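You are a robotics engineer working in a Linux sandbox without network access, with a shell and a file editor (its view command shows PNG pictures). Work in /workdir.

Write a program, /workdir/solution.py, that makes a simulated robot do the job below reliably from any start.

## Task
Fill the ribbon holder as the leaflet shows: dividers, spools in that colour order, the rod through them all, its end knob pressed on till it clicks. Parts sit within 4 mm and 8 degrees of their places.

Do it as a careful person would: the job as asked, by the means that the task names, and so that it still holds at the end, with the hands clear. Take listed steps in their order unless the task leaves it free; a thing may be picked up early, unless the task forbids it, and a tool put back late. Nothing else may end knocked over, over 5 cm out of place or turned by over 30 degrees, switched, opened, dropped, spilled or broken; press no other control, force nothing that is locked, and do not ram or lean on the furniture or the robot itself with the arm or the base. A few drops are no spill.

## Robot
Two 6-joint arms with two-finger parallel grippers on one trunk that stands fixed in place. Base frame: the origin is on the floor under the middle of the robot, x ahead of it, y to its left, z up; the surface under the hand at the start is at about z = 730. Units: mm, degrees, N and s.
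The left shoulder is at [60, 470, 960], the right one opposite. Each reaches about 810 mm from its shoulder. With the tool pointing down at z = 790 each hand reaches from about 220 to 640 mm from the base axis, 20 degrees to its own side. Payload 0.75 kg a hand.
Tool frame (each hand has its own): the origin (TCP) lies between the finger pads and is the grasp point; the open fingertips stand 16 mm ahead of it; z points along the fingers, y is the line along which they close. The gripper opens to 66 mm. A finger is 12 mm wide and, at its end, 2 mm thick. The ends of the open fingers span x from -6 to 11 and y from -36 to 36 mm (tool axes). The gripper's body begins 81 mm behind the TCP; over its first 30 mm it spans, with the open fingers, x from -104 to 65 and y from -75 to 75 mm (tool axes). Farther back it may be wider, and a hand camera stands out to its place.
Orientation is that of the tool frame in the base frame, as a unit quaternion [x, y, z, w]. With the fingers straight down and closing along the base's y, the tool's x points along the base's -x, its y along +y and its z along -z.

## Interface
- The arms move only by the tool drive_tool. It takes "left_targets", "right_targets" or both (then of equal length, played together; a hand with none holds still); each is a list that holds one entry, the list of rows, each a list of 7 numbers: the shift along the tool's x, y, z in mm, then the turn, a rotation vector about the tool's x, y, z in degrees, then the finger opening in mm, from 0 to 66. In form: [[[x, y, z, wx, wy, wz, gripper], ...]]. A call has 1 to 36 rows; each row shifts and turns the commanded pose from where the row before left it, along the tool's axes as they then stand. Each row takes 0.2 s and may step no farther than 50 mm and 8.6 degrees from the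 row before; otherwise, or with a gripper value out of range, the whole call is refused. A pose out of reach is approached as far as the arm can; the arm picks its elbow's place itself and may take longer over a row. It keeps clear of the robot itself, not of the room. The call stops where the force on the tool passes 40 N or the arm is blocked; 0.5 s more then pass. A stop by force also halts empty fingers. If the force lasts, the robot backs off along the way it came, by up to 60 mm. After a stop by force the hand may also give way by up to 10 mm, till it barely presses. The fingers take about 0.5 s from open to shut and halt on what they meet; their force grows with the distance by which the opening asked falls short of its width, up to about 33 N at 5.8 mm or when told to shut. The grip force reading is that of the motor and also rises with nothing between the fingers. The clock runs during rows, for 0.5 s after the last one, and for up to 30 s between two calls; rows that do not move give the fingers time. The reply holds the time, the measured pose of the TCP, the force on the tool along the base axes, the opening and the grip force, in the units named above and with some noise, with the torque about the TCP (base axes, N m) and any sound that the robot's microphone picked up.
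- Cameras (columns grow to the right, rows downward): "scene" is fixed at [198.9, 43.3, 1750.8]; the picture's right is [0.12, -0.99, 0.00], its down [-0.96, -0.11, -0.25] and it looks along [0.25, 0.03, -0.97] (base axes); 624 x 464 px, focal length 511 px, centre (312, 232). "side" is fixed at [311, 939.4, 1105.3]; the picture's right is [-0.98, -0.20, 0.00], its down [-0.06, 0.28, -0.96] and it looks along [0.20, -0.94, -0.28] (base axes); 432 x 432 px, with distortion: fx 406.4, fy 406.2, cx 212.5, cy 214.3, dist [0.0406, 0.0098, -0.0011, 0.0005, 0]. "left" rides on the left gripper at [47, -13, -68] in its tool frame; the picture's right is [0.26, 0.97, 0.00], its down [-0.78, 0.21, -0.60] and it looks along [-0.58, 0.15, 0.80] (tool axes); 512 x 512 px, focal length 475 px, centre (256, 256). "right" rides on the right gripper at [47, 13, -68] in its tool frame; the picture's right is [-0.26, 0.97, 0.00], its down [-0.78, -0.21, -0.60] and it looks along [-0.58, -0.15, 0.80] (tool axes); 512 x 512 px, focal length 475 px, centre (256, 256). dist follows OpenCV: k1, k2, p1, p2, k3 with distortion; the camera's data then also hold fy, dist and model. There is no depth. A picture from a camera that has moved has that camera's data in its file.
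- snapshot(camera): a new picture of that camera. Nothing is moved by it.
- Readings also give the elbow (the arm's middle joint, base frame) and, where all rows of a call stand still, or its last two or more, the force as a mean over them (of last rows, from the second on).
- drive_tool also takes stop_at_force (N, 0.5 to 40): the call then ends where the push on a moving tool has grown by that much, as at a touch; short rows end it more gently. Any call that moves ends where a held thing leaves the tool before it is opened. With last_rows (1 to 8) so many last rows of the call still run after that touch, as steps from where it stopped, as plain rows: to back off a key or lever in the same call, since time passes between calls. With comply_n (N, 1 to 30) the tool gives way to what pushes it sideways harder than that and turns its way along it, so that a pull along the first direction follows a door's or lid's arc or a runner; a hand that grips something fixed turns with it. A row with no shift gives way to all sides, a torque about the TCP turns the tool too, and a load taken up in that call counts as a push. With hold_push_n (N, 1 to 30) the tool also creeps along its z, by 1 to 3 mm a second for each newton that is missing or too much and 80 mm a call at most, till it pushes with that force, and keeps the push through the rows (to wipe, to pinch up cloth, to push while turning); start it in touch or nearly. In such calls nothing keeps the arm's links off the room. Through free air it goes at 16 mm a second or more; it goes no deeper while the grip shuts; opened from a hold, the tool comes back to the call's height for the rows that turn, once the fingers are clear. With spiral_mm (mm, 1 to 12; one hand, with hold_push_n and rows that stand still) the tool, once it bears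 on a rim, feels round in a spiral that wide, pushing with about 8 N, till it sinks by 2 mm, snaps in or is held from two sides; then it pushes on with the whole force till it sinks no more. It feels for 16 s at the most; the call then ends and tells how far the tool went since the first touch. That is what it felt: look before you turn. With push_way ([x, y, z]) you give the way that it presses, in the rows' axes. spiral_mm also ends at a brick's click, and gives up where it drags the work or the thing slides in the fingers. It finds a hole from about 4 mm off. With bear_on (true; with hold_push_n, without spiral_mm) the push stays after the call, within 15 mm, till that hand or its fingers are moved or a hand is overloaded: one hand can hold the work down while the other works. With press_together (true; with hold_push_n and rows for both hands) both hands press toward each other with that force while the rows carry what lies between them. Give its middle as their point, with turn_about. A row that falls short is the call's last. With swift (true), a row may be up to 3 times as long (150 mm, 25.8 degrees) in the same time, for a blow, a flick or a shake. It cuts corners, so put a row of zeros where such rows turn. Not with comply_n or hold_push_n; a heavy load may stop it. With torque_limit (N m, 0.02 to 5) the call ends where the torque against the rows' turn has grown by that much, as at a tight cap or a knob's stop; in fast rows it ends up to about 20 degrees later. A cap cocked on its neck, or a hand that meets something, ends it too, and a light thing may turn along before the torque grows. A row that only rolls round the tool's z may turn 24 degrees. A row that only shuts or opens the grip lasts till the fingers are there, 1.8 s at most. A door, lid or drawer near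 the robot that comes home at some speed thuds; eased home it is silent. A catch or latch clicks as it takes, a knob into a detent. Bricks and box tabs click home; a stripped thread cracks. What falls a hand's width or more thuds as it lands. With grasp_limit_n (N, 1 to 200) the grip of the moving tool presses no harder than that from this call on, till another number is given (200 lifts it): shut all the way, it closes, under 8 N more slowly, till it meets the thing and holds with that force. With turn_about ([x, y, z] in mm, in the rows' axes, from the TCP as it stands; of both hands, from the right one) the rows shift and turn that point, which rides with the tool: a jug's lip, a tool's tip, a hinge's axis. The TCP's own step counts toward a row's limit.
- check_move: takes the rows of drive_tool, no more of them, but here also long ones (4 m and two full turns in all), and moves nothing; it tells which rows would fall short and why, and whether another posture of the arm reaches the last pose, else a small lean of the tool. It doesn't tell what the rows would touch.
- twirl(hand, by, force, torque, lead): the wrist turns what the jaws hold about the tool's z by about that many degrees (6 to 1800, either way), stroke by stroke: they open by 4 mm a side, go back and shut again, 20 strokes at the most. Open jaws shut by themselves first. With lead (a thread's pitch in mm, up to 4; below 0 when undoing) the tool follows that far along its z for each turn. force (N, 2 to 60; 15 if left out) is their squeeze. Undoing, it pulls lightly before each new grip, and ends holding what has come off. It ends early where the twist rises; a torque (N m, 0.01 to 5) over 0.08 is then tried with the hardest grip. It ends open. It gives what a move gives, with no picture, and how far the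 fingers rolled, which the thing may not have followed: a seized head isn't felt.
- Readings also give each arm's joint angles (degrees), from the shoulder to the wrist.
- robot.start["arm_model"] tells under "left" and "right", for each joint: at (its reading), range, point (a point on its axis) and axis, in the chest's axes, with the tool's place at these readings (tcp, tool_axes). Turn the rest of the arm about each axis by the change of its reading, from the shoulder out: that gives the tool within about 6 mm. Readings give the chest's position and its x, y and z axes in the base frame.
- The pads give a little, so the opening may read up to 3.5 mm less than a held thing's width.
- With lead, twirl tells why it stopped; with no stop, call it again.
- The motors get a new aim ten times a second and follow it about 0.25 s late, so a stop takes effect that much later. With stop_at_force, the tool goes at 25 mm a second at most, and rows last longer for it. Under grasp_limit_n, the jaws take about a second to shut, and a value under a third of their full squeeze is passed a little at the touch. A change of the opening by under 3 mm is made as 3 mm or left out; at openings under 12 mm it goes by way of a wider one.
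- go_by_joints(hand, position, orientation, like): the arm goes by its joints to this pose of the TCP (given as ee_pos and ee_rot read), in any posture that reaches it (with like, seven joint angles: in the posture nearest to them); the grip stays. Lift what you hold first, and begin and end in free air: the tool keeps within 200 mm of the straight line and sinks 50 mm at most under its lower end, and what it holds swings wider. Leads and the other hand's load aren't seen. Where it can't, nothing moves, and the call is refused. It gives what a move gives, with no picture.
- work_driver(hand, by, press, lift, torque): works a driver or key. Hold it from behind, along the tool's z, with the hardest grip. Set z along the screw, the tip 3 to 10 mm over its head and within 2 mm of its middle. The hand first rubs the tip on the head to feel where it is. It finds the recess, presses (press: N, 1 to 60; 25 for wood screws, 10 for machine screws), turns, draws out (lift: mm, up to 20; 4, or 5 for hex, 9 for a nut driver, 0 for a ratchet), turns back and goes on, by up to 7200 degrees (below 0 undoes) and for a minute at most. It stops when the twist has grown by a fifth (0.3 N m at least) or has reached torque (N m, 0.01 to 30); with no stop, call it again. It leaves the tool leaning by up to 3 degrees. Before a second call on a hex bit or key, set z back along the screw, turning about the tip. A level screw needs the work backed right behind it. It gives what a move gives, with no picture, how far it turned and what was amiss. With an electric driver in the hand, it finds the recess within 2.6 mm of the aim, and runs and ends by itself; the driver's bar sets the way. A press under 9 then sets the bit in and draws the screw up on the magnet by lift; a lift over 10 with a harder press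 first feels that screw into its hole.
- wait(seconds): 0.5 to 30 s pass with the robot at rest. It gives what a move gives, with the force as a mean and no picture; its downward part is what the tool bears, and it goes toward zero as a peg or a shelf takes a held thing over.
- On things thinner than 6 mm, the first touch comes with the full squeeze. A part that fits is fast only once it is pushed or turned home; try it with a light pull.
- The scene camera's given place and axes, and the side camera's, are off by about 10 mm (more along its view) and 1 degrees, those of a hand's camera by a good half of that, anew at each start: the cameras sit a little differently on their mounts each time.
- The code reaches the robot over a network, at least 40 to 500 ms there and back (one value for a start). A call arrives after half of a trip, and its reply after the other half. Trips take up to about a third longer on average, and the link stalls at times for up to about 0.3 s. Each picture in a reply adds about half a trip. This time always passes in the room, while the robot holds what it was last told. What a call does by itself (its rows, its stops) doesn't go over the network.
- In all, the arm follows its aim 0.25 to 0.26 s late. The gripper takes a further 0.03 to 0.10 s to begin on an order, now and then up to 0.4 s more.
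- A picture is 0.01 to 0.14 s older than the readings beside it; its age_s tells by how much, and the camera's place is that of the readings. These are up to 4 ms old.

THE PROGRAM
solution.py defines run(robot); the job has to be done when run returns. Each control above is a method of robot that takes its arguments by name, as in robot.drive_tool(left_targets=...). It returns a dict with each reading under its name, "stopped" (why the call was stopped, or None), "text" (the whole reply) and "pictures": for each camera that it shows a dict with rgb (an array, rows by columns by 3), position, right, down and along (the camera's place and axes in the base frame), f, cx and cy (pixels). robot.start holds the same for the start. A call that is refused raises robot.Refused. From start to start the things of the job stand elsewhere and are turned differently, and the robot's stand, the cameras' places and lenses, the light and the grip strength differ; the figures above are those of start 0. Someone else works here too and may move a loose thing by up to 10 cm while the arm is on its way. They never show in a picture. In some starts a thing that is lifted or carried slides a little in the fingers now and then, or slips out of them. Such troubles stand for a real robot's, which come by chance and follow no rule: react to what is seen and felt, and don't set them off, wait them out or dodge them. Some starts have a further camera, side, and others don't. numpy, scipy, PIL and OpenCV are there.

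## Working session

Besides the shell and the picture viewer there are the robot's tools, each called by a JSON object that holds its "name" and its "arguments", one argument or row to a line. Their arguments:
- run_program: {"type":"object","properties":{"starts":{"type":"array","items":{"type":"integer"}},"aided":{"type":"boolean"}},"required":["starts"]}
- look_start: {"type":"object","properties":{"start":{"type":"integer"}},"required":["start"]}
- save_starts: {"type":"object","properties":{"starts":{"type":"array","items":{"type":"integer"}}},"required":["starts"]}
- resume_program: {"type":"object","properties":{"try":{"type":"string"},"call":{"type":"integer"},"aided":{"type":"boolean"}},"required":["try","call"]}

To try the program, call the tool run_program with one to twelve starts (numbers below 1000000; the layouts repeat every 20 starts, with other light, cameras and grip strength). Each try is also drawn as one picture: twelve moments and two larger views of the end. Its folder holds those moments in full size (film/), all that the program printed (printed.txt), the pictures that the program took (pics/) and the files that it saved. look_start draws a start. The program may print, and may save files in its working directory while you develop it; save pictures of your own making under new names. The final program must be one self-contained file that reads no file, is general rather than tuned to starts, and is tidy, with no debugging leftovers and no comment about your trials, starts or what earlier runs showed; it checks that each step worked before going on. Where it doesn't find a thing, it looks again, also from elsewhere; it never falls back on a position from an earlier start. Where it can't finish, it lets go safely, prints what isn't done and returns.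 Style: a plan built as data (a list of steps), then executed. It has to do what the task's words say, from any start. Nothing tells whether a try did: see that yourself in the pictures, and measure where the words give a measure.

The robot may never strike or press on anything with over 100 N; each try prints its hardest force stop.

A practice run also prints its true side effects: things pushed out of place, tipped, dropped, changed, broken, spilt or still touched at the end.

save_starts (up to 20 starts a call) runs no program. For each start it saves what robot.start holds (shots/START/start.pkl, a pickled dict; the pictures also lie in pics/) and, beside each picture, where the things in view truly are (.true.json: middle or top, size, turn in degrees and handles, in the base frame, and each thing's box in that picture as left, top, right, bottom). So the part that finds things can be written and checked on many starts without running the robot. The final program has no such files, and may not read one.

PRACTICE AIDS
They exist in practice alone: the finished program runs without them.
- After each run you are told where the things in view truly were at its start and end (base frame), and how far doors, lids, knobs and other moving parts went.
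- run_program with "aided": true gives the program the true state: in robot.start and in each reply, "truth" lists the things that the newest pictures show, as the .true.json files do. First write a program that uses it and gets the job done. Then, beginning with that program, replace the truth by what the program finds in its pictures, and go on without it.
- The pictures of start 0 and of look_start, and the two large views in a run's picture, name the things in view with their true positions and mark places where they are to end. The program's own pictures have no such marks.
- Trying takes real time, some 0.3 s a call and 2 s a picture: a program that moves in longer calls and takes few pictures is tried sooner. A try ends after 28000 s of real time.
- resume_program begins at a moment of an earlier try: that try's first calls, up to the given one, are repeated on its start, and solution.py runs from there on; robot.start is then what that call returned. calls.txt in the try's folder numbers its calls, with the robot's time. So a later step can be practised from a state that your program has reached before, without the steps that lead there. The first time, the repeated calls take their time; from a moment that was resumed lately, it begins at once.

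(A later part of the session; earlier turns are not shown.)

View /workdir/tmp/a.png

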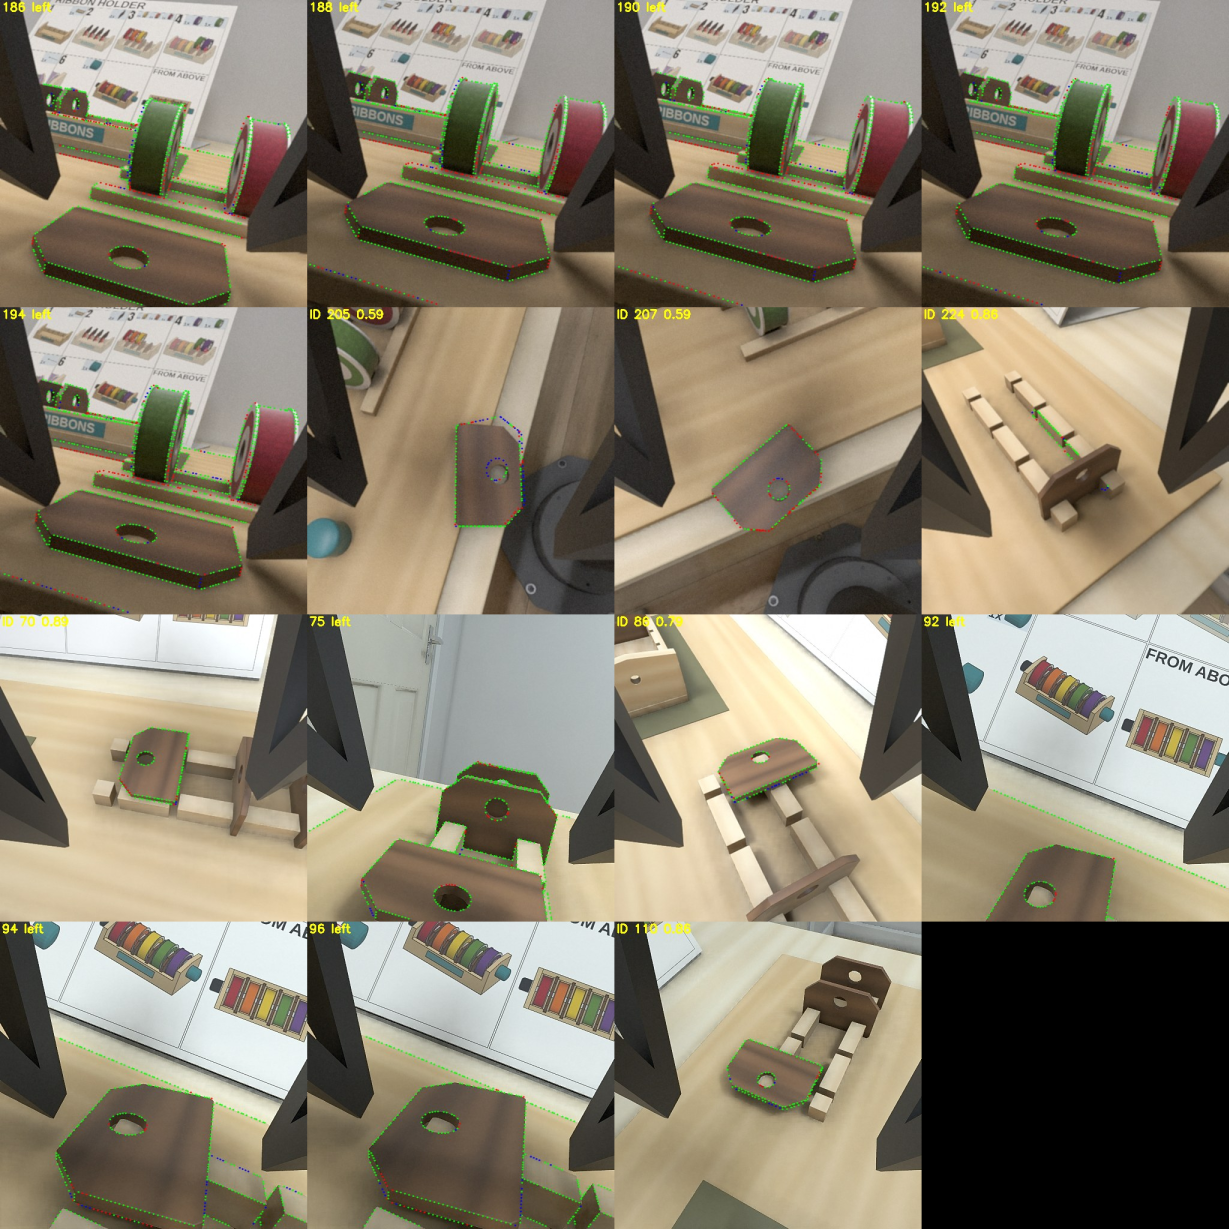

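```bash
cd /workdir; wc -l src/*; cat src/1_shapes.py src/2_vision.py
```

```text
  279 src/1_shapes.py
  256 src/2_vision.py
  285 src/3_arm.py
  330 src/4_bench.py
  272 src/5_handling.py
  421 src/6_job.py
 1843 total
"""Fill the ribbon holder: dividers, spools, rod and end knob.

Everything is placed in the bench frame, whose origin is the middle of the mat on
the work board (x away from the robot, y to the left, z up). Units: mm, degrees, N.
Poses are 4x4 matrices. Parts are found by fitting their edges to pictures.
"""
import functools
import itertools
from collections import deque, namedtuple

import cv2
import numpy as np
from numpy.linalg import inv, norm
from scipy.spatial.transform import Rotation


class Trouble(Exception):
    """A step did not work out."""


# ------------------------------------------------------------------ poses

def frame(rotation, position):
    pose = np.eye(4)
    pose[:3, :3] = Rotation.from_matrix(rotation).as_matrix()
    pose[:3, 3] = position
    return pose


def shift(x=0.0, y=0.0, z=0.0):
    pose = np.eye(4)
    pose[:3, 3] = x, y, z
    return pose


def turn(x=0.0, y=0.0, z=0.0):
    pose = np.eye(4)
    pose[:3, :3] = cv2.Rodrigues(np.radians([x, y, z], dtype=float))[0]
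    return pose


def carry(pose, points):
    return np.asarray(points, float) @ pose[:3, :3].T + pose[:3, 3]


def twist(to, start):
    """Shift and rotation vector, in outer axes, that lead from one pose to another."""
    spin = Rotation.from_matrix(to[:3, :3] @ start[:3, :3].T).as_rotvec(degrees=True)
    return np.r_[to[:3, 3] - start[:3, 3], spin]


def nudge(pose, step, pivot=None):
    """The pose after a twist about a pivot (by default its own origin)."""
    pivot = pose[:3, 3] if pivot is None else pivot
    return shift(*(pivot + step[:3])) @ turn(*step[3:]) @ shift(*-pivot) @ pose


def unit(vectors):
    return vectors / (norm(vectors, axis=-1, keepdims=True) + 1e-12)


# ------------------------------------------------------------------ shapes

class Shape:
    """Edges to look for in pictures, and convex solids that hide them."""

    SPACING = 1.0

    def __init__(self):
        self.strokes, self.solids, self.drums, self.corners = [], [], [], []

    def line(self, a, b, drawn=True):
        a, b = np.array(a, float), np.array(b, float)
        count = max(1, round(norm(b - a) / self.SPACING) - 1)
        share = (np.arange(count)[:, None] + 1) / (count + 1)
        self.strokes.append((a + share * (b - a), np.tile(unit(b - a), (count, 1)), np.zeros((count, 3)), drawn))

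    def loop(self, corners):
        for a, b in zip(corners, np.roll(corners, 1, axis=0)):
            self.line(a, b)

    def ring(self, centre, radius, axis=1, flush=True):
        """A circle. One that lies flush in a face is of no use when that face is seen at a graze."""
        angle = np.arange(0, 2 * np.pi, self.SPACING / radius)[:, None]
        u, v = np.eye(3)[(axis + 1) % 3], np.eye(3)[(axis + 2) % 3]
        self.strokes.append((centre + radius * (np.cos(angle) * u + np.sin(angle) * v),
                             np.cos(angle) * v - np.sin(angle) * u, np.tile(flush * np.eye(3)[axis], (len(angle), 1)), True))

    def prism(self, outline, axis, low, high, edged=True):
        near, far = (np.insert(np.array(outline, float), axis, end, 1) for end in (low, high))
        way = np.eye(3)[axis]
        normals = np.vstack([unit(np.cross(np.roll(near, -1, 0) - near, way)), way, way])
        anchors = np.vstack([near, near[:1], far[:1]])
        normals *= np.sign(((anchors - (near + far).mean(0) / 2) * normals).sum(1))[:, None]
        self.solids.append((normals, (normals * anchors).sum(1)))
        self.corners += [near, far]
        for i in range(len(near) if edged else 0):
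            for a, b in ((near[i], near[i - 1]), (far[i], far[i - 1]), (near[i], far[i])):
                self.line(a, b, drawn=False)

    def box(self, x, y, z):
        self.prism([(x[0], y[0]), (x[1], y[0]), (x[1], y[1]), (x[0], y[1])], 2, *z)

    def drum(self, radius, low, high, axis=1, rims=()):
        angle = np.arange(20) * np.pi / 10
        self.prism(radius * np.c_[np.cos(angle), np.sin(angle)], axis, low, high, edged=False)
        way = np.eye(3)[axis]
        self.drums.append((way, radius, np.arange(low + 1, high - 0.5, self.SPACING)))
        for place, rim in rims:
            self.ring(way * place, rim, axis, flush=rim < 0.9 * radius)

    def finish(self):
        """Drop the edges that lie inside the shape or between flush faces."""
        points, ways, faces = (np.vstack([stroke[k] for stroke in self.strokes]) for k in range(3))
        drawn = np.concatenate([np.full(len(stroke[0]), stroke[3]) for stroke in self.strokes])
        u = unit(np.cross(ways, [0.31, 0.57, 0.76]))[:, None]
        angle = np.arange(36)[:, None] * np.pi / 18
        probes = points[:, None] + 0.1 * (np.cos(angle) * u + np.sin(angle) * np.cross(ways[:, None], u))
        inside = np.zeros(probes.shape[:2], bool)
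        for normals, offsets in self.solids:
            inside |= (probes @ normals.T <= offsets + 1e-6).all(-1)
        filled = inside.sum(1)
        keep = drawn | ((abs(filled - 18) > 1) & (filled < 35))
        self.points, self.ways, self.faces = points[keep], ways[keep], faces[keep]
        self.corners = np.vstack(self.corners or [self.points])
        self.middle = (self.corners.min(0) + self.corners.max(0)) / 2
        self.radius = norm(self.corners - self.middle, axis=1).max()
        return self

    def edges(self, eye):
        """Points on the edges and their directions, with the outlines of round faces."""
        plain = abs((unit(eye - self.points) * self.faces).sum(1)) >= 0.22 * self.faces.sum(1)
        points, ways = [self.points[plain]], [self.ways[plain]]
        for way, radius, places in self.drums:
            out = eye - way * (eye @ way)
            ratio = min(radius / norm(out), 0.99)
            for side in (-1, 1):
                offset = ratio * unit(out) + side * np.sqrt(1 - ratio ** 2) * np.cross(way, unit(out))
                points.append(places[:, None] * way + radius * offset)
                ways.append(np.tile(way, (len(places), 1)))
        return np.vstack(points), np.vstack(ways)

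    def depths(self, points):
        """How deep points lie inside the shape; below 0 for those outside."""
        return np.max([(offsets - points @ normals.T).min(1) for normals, offsets in self.solids], axis=0)

    def meets(self, points, margins):
        """Whether any of these points comes within its margin of the shape."""
        near = norm(points - self.middle, axis=1) < self.radius + margins
        return near.any() and (self.depths(points[near]) > -margins[near]).any()

    def hides(self, eye, points):
        rays = points - eye
        hidden = np.zeros(len(points), bool)
        near = np.flatnonzero(norm(np.cross(unit(rays), self.middle - eye), axis=1) < self.radius)
        for normals, offsets in self.solids if len(near) else ():
            slope = rays[near] @ normals.T + 1e-12
            reach = (offsets - 0.08 - normals @ eye) / slope
            hidden[near] |= np.where(slope < 0, reach, 0).max(1) < np.where(slope > 0, reach, 1).min(1)
        return hidden


BOARD_X, BOARD_Y = (-215.2, 133.5), (-360, 360)
MAT_X, MAT_Y, MAT_TOP = 65.4, 105, 0.8
HOLDER_END, HOLDER_WALL, HOLDER_FLOOR, HOLDER_SIDE, HOLDER_TOP = 76, 7.9, 8, 25.8, 53
HOLE_HEIGHT = 35.1
GROOVES = (42, 14, -14, -42)
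BAYS = (56, 28, 0, -28, -56)
RACK_X, RACK_SLOTS = 40, (-190, -230, -270, -310)
RAILS_X, RAILS_Y = -110, (-330, -70)
STAND_X, STAND_Y, STAND_HEIGHT = -130, 200, 18.5
DIVIDER_HEIGHT = 41
SPOOL_RADIUS, SPOOL_HALF = 27, 9
ROD_SHAFT, ROD_TIP = 142, 164
KNOB_RADIUS, KNOB_HEIGHT = 10.8, 18  # the rod's head is as large
KNOB_LIP = 4.2  # how far from home the knob's catch begins
FINGER_END = 16


def board_shape():
    """The work board with its mat, divider rack, spool rails and rod stand."""
    shape = Shape()
    (x0, x1), (y0, y1) = BOARD_X, BOARD_Y
    shape.loop([(x0, y0, 0), (x1, y0, 0), (x1, y1, 0), (x0, y1, 0)])
    shape.loop([(x * MAT_X, y * MAT_Y, MAT_TOP) for x, y in ((-1, -1), (1, -1), (1, 1), (-1, 1))])
    ends = [RACK_SLOTS[0] + 15] + [y + gap for y in RACK_SLOTS for gap in (2.8, -2.8)] + [RACK_SLOTS[-1] - 15]
    for side in (-1, 1):
        for high, low in zip(ends[::2], ends[1::2]):
            shape.box((RACK_X + side * 14, RACK_X + side * 26), (low, high), (0, 13.8))
        shape.box((RAILS_X + side * 19.2, RAILS_X + side * 28.8), RAILS_Y, (0, 6.3))
        for y in (STAND_Y - 50, STAND_Y + 50):
            shape.box((STAND_X + side * 5.2, STAND_X + side * 15), (y - 4, y + 4), (0, 20))
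    return shape.finish()


def holder_shape():
    """Origin under its middle; the rod runs along y and enters at the +y end."""
    shape = Shape()
    inner = HOLDER_END - HOLDER_WALL
    ends = [inner] + [y + gap for y in GROOVES for gap in (2.6, -2.6)] + [-inner]
    for side, hole in ((1, 5.4), (-1, 3.6)):
        faces = sorted([side * inner, side * HOLDER_END])
        shape.prism([(-36, 0), (36, 0), (36, 47.9), (0, HOLDER_TOP), (-36, 47.9)], 1, *faces)
        for y in faces:
            shape.ring((0, y, HOLE_HEIGHT), hole)
        shape.box((side * 31.9, side * 36), (-inner, inner), (0, HOLDER_SIDE))
        for high, low in zip(ends[::2], ends[1::2]):
            shape.box((side * 28, side * 31.9), (low, high), (HOLDER_FLOOR, HOLDER_SIDE))
    shape.box((-31.9, 31.9), (-inner, inner), (0, HOLDER_FLOOR))
    return shape.finish()


def divider_shape():
    """Origin in the middle of its lower edge; its faces look along y."""
    shape = Shape()
    top = DIVIDER_HEIGHT - 0.3
    shape.prism([(-30.9, 0), (30.9, 0), (30.9, 29.7), (20, top), (-20, top), (-30.9, 29.7)], 1, -1.95, 1.95)
    for y in (-1.95, 1.95):
        shape.ring((0, y, 26.8), 6.2)
    return shape.finish()


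def spool_shape():
    """Origin in its middle; its axis is y."""
    shape = Shape()
    shape.drum(26, -7.9, 7.9)
    for side in (-1, 1):
        face = side * SPOOL_HALF
        rims = [(face, rim) for rim in (SPOOL_RADIUS, 23, 15.1, 7.9)] + [(side * 7.9, SPOOL_RADIUS)]
        shape.drum(SPOOL_RADIUS, *sorted([side * 7.9, face]), rims=rims)
    return shape.finish()


def rod_shape():
    """Origin under its head; the tip points along -y."""
    shape = Shape()
    shape.drum(11, 1.5, 16, rims=[(0.4, 10.6), (16.5, 10.7)])
    shape.drum(4.5, -ROD_SHAFT + 1, 1.5)
    shape.drum(2.9, -ROD_TIP + 2, -ROD_SHAFT - 1, rims=[(-ROD_TIP + 1, 2.2)])
    return shape.finish()


def knob_shape():
    """Origin at the mouth of its hole; the dome looks along z."""
    shape = Shape()
    shape.drum(KNOB_RADIUS, 0, 16.7, axis=2, rims=[(-0.1, 3.4), (0.2, 10.7), (16.7, 10.72)])
    return shape.finish()


def finger_corner(opening, side, back, near, outer):
    """A corner of a finger's cross-section, so far back from its end (tool frame)."""
    x = 5.05 + 0.19 * back if near else -5.05 - 0.358 * back
    y = opening / 2 + 0.1 * back + outer * (1.85 + 0.347 * back)
    return np.array([x, side * y, FINGER_END - back])


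def fingers_shape(opening):
    """The edges of both fingers that stand out against the background."""
    shape = Shape()
    for side in (-1, 1):
        shape.line(finger_corner(opening, side, 0, False, 0), finger_corner(opening, side, 0, True, 0))
        for near in (False, True):
            shape.line(*(finger_corner(opening, side, back, near, near) for back in (0, 50)))
    return shape.finish()


@functools.cache
def hand_points(opening):
    """Points that outline the fingers, their slide and what stands out on both sides of it (tool frame)."""
    fingers = itertools.product((-1, 1), range(0, 67, 6), (0, 1), (0, 1))
    slide = itertools.product(range(-33, 34, 11), range(-75, 76, 15), (-78, -110))
    camera = itertools.product((40, 52, 65), range(-28, 29, 14), (-64, -84))
    housing = itertools.product(range(-104, -40, 12), range(-24, 25, 12), (-88, -125))
    return np.array([*(finger_corner(opening, *corner) for corner in fingers), *slide, *camera, *housing], float)


BOARD, HOLDER, DIVIDER = board_shape(), holder_shape(), divider_shape()
SPOOL, ROD, KNOB = spool_shape(), rod_shape(), knob_shape()


# ------------------------------------------------------------------ pictures

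class Picture:
    """A camera's picture, ready for edge searches."""

    BINS = 8

    def __init__(self, shot):
        self.rgb = np.ascontiguousarray(shot["rgb"])
        self.given = frame(np.array([shot["right"], shot["down"], shot["along"]], float).T, shot["position"])
        self.focal = np.array([shot["f"], shot.get("fy", shot["f"])], float)
        self.centre = np.array([shot["cx"], shot["cy"]], float) - 0.5
        if shot.get("dist") is not None:
            lens = np.array([[self.focal[0], 0, self.centre[0]], [0, self.focal[1], self.centre[1]], [0, 0, 1]])
            self.rgb = cv2.undistort(self.rgb, lens, np.array(shot["dist"], float))
        self.size = np.array(self.rgb.shape[1::-1])
        gain = 185 / max(np.percentile(self.rgb.max(2), 85), 60)
        self.light = cv2.GaussianBlur((self.rgb * np.float32(gain)) ** 2, (0, 0), 0.8)
        self.covered = np.zeros(self.rgb.shape[:2], np.uint8)
        self.camera = self.given
        self.distances = None

    def project(self, points):
        local = carry(inv(self.camera), points)
        return local[..., :2] / np.maximum(local[..., 2:], 4) * self.focal + self.centre

    def on_level(self, pixels, height):
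        """Where the rays through these pixels meet a level plane."""
        flat = (np.asarray(pixels, float) - self.centre) / self.focal
        rays = np.concatenate([flat, np.ones_like(flat[..., :1])], -1) @ self.camera[:3, :3].T
        return self.camera[:3, 3] + rays * (height - self.camera[2, 3]) / np.minimum(rays[..., 2:], -1e-6)

    def cover(self, points):
        """Keep the outline of these points out of later searches."""
        hull = cv2.convexHull(self.project(points).round().astype(np.int32))
        cv2.polylines(cv2.fillConvexPoly(self.covered, hull, 1), [hull], True, 1, 9)

    def cover_fingers(self, mount, opening):
        self.camera = mount
        for side in (-1, 1):
            self.cover([finger_corner(opening, side, *k) for k in itertools.product((0, 62), (0, 1), (0, 1))])

    def shows(self, pixels):
        spot = np.clip(pixels, 0, self.size - 1).round().astype(int)
        inside = ((pixels > 3) & (pixels < self.size - 4)).all(-1)
        return inside & (self.covered[spot[..., 1], spot[..., 0]] == 0)

    def edge_distances(self):
        """For each direction, every pixel's distance from the nearest edge that runs that way."""
        if self.distances is None:
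            smooth = cv2.GaussianBlur(np.sqrt(self.light), (0, 0), 0.8)
            dx, dy = cv2.Sobel(smooth, -1, 1, 0), cv2.Sobel(smooth, -1, 0, 1)
            best = (dx ** 2 + dy ** 2).argmax(2)[..., None]
            dx, dy = (np.take_along_axis(d, best, 2)[..., 0] for d in (dx, dy))
            edge = cv2.Canny(dx.astype(np.int16), dy.astype(np.int16), 20, 36, L2gradient=True) > 0
            edge &= self.covered == 0
            way = np.arctan2(dy, dx) / np.pi * self.BINS
            self.distances = np.array([
                cv2.distanceTransform(
                    np.uint8(~(edge & (abs((way - k + self.BINS / 2) % self.BINS - self.BINS / 2) < 0.95))),
                    cv2.DIST_L2, 3)
                for k in range(self.BINS)])
        return self.distances

    def find_edges(self, pixels, normals, reach):
        """Offsets along the normals to the likeliest edges, and how clear these are."""
        steps = np.arange(-reach - 1.5, reach + 1.6, 0.5)
        profile = 0
        for along in (-2, -1, 0, 1, 2):
            spots = pixels[:, None] + steps[:, None] * normals[:, None] + along * normals[:, None, ::-1] * [1, -1]
            profile = profile + cv2.remap(self.light, np.float32(spots), None, cv2.INTER_LINEAR,
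                                          borderMode=cv2.BORDER_REPLICATE) / 5
        slope = norm(profile[:, 4:] - profile[:, :-4], axis=2)
        contrast = norm(np.sqrt(profile[:, 5:-1]) - np.sqrt(profile[:, 1:-5]), axis=2)
        before, peak, after, steps = slope[:, :-2], slope[:, 1:-1], slope[:, 2:], steps[3:-3]
        merit = ((peak >= before) & (peak > after)) * np.minimum(contrast, 35) * np.exp(-(steps / reach) ** 2)
        pick = np.arange(len(pixels)), merit.argmax(1)
        bend = np.minimum(before[pick] - 2 * peak[pick] + after[pick], -1e-6)
        offsets = steps[pick[1]] + 0.25 * np.clip((before[pick] - after[pick]) / bend, -1, 1)
        return offsets, np.clip((contrast[pick] - 5) / 14, 0, 1) * (merit[pick] > 0)


class Thing:
    """A shape at a pose, with the doubt about that pose.

    The doubt is given along and about the axes of the hinge, by default the bench's at the thing's origin.
    A thing that rides on another moves with it, and counts toward how well the other is seen.
    """

    def __init__(self, name, shape, pose, doubt=(0, 0, 0, 0, 0, 0), hinge=None, rides_on=None):
        self.name, self.shape, self.pose = name, shape, pose
        self.doubt, self.hinge, self.rides_on = np.array(doubt, float), hinge, rides_on
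        self.seen = 0
        self.support = 0.0

    def copy(self, pose=None, doubt=None):
        return Thing(self.name, self.shape, self.pose if pose is None else pose,
                     self.doubt if doubt is None else doubt, self.hinge, self.rides_on)

    def spread(self):
        """The twists that unit errors give, and the point that they turn about."""
        hinge = shift(*self.pose[:3, 3]) if self.hinge is None else self.hinge
        return (np.kron(np.eye(2), hinge[:3, :3]) * self.doubt)[:, self.doubt > 0], hinge[:3, 3]


class Fit:
    """Moves the camera and the things, each within its doubt, till their edges match a picture.

    The camera's doubt is a matrix that takes independent unit errors to a twist about the pivot.
    The things passed in are not changed: the fitted copies are in `things`. Screens only hide.
    """

    NOISE = 0.8
    STRIDE = 6
    random = np.random.default_rng(0)

    def __init__(self, picture, camera, things, spread=None, pivot=None, screens=()):
        self.picture, self.screens = picture, screens
        self.things = [thing.copy() for thing in things]
        self.starts = [camera] + [thing.pose for thing in things]
        own = np.zeros((6, 0)) if spread is None else spread, camera[:3, 3] if pivot is None else pivot
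        self.spreads, self.pivots = zip(own, *(thing.spread() for thing in things))
        self.moves = np.array([[False] + [mover is None or mover.name in (thing.name, thing.rides_on) for thing in things]
                               for mover in [None, *things]])
        ends = np.cumsum([0] + [spread.shape[1] for spread in self.spreads])
        self.blocks = [slice(a, b) for a, b in zip(ends, ends[1:])]
        self.errors = np.zeros(ends[-1])
        self.covariance = np.eye(ends[-1])
        self.matches = self.support = 0.0
        self.place()
        self.sample()
        if len(self.points) >= 8:
            self.solve()

    def solve(self):
        loose = [k for k in range(1, len(self.blocks)) if self.sway(k, self.moves[k, self.owners]) > 4]
        firm = ~self.moves[loose].any(0)[self.owners]
        self.search(0, firm if firm.sum() > 120 else np.ones_like(firm))
        for k in loose:
            self.search(k, self.moves[k, self.owners])
        for reach in (6, 4, 3, 2):
            self.refine(reach)

    def place(self):
        steps = [nudge(np.eye(4), spread @ self.errors[block], pivot)
                 for spread, block, pivot in zip(self.spreads, self.blocks, self.pivots)]
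        self.camera = self.picture.camera = steps[0] @ self.starts[0]
        for k, thing in enumerate(self.things, 1):
            thing.pose = self.starts[k]
            for mover in np.flatnonzero(self.moves[:, k])[:0:-1]:
                thing.pose = steps[mover] @ thing.pose

    def sample(self):
        """Choose evenly spaced edge points that the camera can see."""
        picture, eye = self.picture, self.camera[:3, 3]
        found = []
        for k, thing in enumerate(self.things, 1):
            points, ways = thing.shape.edges(carry(inv(thing.pose), eye))
            points = carry(thing.pose, points)
            pixels = picture.project(points)
            along = picture.project(points + Shape.SPACING * ways @ thing.pose[:3, :3].T) - pixels
            keep = np.arange(len(points)) * 0.618034 % 1 < norm(along, axis=1) / self.STRIDE
            keep &= picture.shows(pixels) & ((points - eye) @ self.camera[:3, 2] > 15)
            found.append((points[keep], unit(along[keep])[:, ::-1] * [-1, 1], np.full(keep.sum(), k)))
        points, normals, owners = (np.concatenate(column) for column in zip(*found))
        clear = np.ones(len(points), bool)
        for thing in (*self.things, *self.screens):
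            back = inv(thing.pose)
            clear[clear] = ~thing.shape.hides(carry(back, eye), carry(back, points[clear]))
        self.points, self.normals, self.owners = points[clear], normals[clear], owners[clear]

    def slopes(self, k, chosen):
        """How far the chosen edges move across themselves for each unit error of block k."""
        points = self.points[chosen]
        local = carry(inv(self.camera), points)
        across = self.normals[chosen] * self.picture.focal / local[:, 2:]
        pull = np.c_[across, -(across * local[:, :2]).sum(1) / local[:, 2]] @ self.camera[:3, :3].T
        rows = np.c_[pull, np.radians(np.cross(points - self.pivots[k], pull))] @ self.spreads[k]
        return rows if k else -rows

    def sway(self, k, chosen):
        return np.sqrt((self.slopes(k, chosen) ** 2).sum(1).mean()) if chosen.sum() >= 8 else 0.0

    def search(self, k, chosen):
        """Coarse-to-fine random search over block k, scored by nearness to the picture's edges."""
        sway = self.sway(k, chosen)
        if sway < 2:
            return
        chosen = self.random.permutation(np.flatnonzero(chosen))[:220]
        _, gains, modes = np.linalg.svd(self.slopes(k, chosen) / np.sqrt(len(chosen)), full_matrices=False)
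        modes, gains = modes[gains > 0.3], gains[gains > 0.3]
        distances = self.picture.edge_distances()
        normals = self.normals[chosen]
        bins = np.round(np.arctan2(normals[:, 1], normals[:, 0]) / np.pi * Picture.BINS).astype(int) % Picture.BINS
        arms = self.points[chosen] - self.pivots[k]
        now = self.errors[self.blocks[k]]

        def score(trials, blur):
            steps = trials @ modes @ self.spreads[k].T * (1 if k else -1)
            spins = Rotation.from_rotvec(steps[:, 3:], degrees=True).as_matrix()
            pixels = self.picture.project(arms @ spins.transpose(0, 2, 1) + (steps[:, :3] + self.pivots[k])[:, None])
            spot = np.clip(pixels, 0, self.picture.size - 1).round().astype(int)
            match = 1 / (1 + (distances[bins, spot[..., 1], spot[..., 0]] / blur) ** 2)
            match = np.where(self.picture.shows(pixels), match, 0.3).mean(1)
            return match - 0.003 * ((now + trials @ modes) ** 2).sum(1)

        blur = max(2.0, sway / 4)
        trials = 1.3 * self.random.standard_normal((int(min(120 * sway, 3000)), len(gains)))
        trials[0] = 0
        while True:
            trials = trials[np.argsort(-score(trials, blur))]
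            if blur < 1.6:
                break
            seeds = []
            while len(trials) and len(seeds) < (16 if blur > 3 else 6):
                seeds.append(trials[0])
                trials = trials[norm((trials - trials[0]) * gains, axis=1) > blur]
            scatter = self.random.standard_normal((60, len(seeds), len(gains))) * np.minimum(0.6 * blur / gains, 0.7)
            scatter[0] = 0
            trials = (np.array(seeds) + scatter).reshape(-1, len(gains))
            blur *= 0.65
        self.errors[self.blocks[k]] = now + trials[0] @ modes
        self.place()
        self.sample()

    def refine(self, reach):
        """One round of robust least squares on the edges found within reach."""
        if len(self.points) < 8:
            return
        offsets, clarity = self.picture.find_edges(self.picture.project(self.points), self.normals, reach)
        rows = np.zeros((len(offsets), len(self.errors)))
        for k, block in enumerate(self.blocks):
            chosen = self.moves[k, self.owners]
            rows[chosen, block] = self.slopes(k, chosen)
        step = np.zeros(len(self.errors))
        for width in (0.6, 0.4, 0.25):
            weights = clarity / (1 + ((offsets - rows @ step) / (width * reach)) ** 2) / (self.NOISE * reach / 2) ** 2
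            self.covariance = inv(rows.T @ (rows * weights[:, None]) + np.eye(len(step)))
            step = self.covariance @ (rows.T @ (weights * offsets) - self.errors)
        leeway = np.clip(0.33 * self.picture.focal[0] / norm(self.points - self.camera[:3, 3], axis=1), 1, 1.7)
        matched = np.minimum(2 * clarity, 1) * (abs(offsets - rows @ step) < leeway)
        for k, thing in enumerate(self.things, 1):
            own = matched[self.moves[k, self.owners]]
            thing.seen, thing.support = len(own), own.sum() / max(len(own), 1)
        self.matches, self.support = matched.sum(), matched.mean()
        self.errors += step
        self.place()
        if reach > 2:
            self.sample()

    def camera_error(self):
        """The camera's unit errors as fitted, and a square root of what doubt about them is left."""
        block = self.blocks[0]
        return self.errors[block], np.linalg.cholesky(self.covariance[block, block])
```

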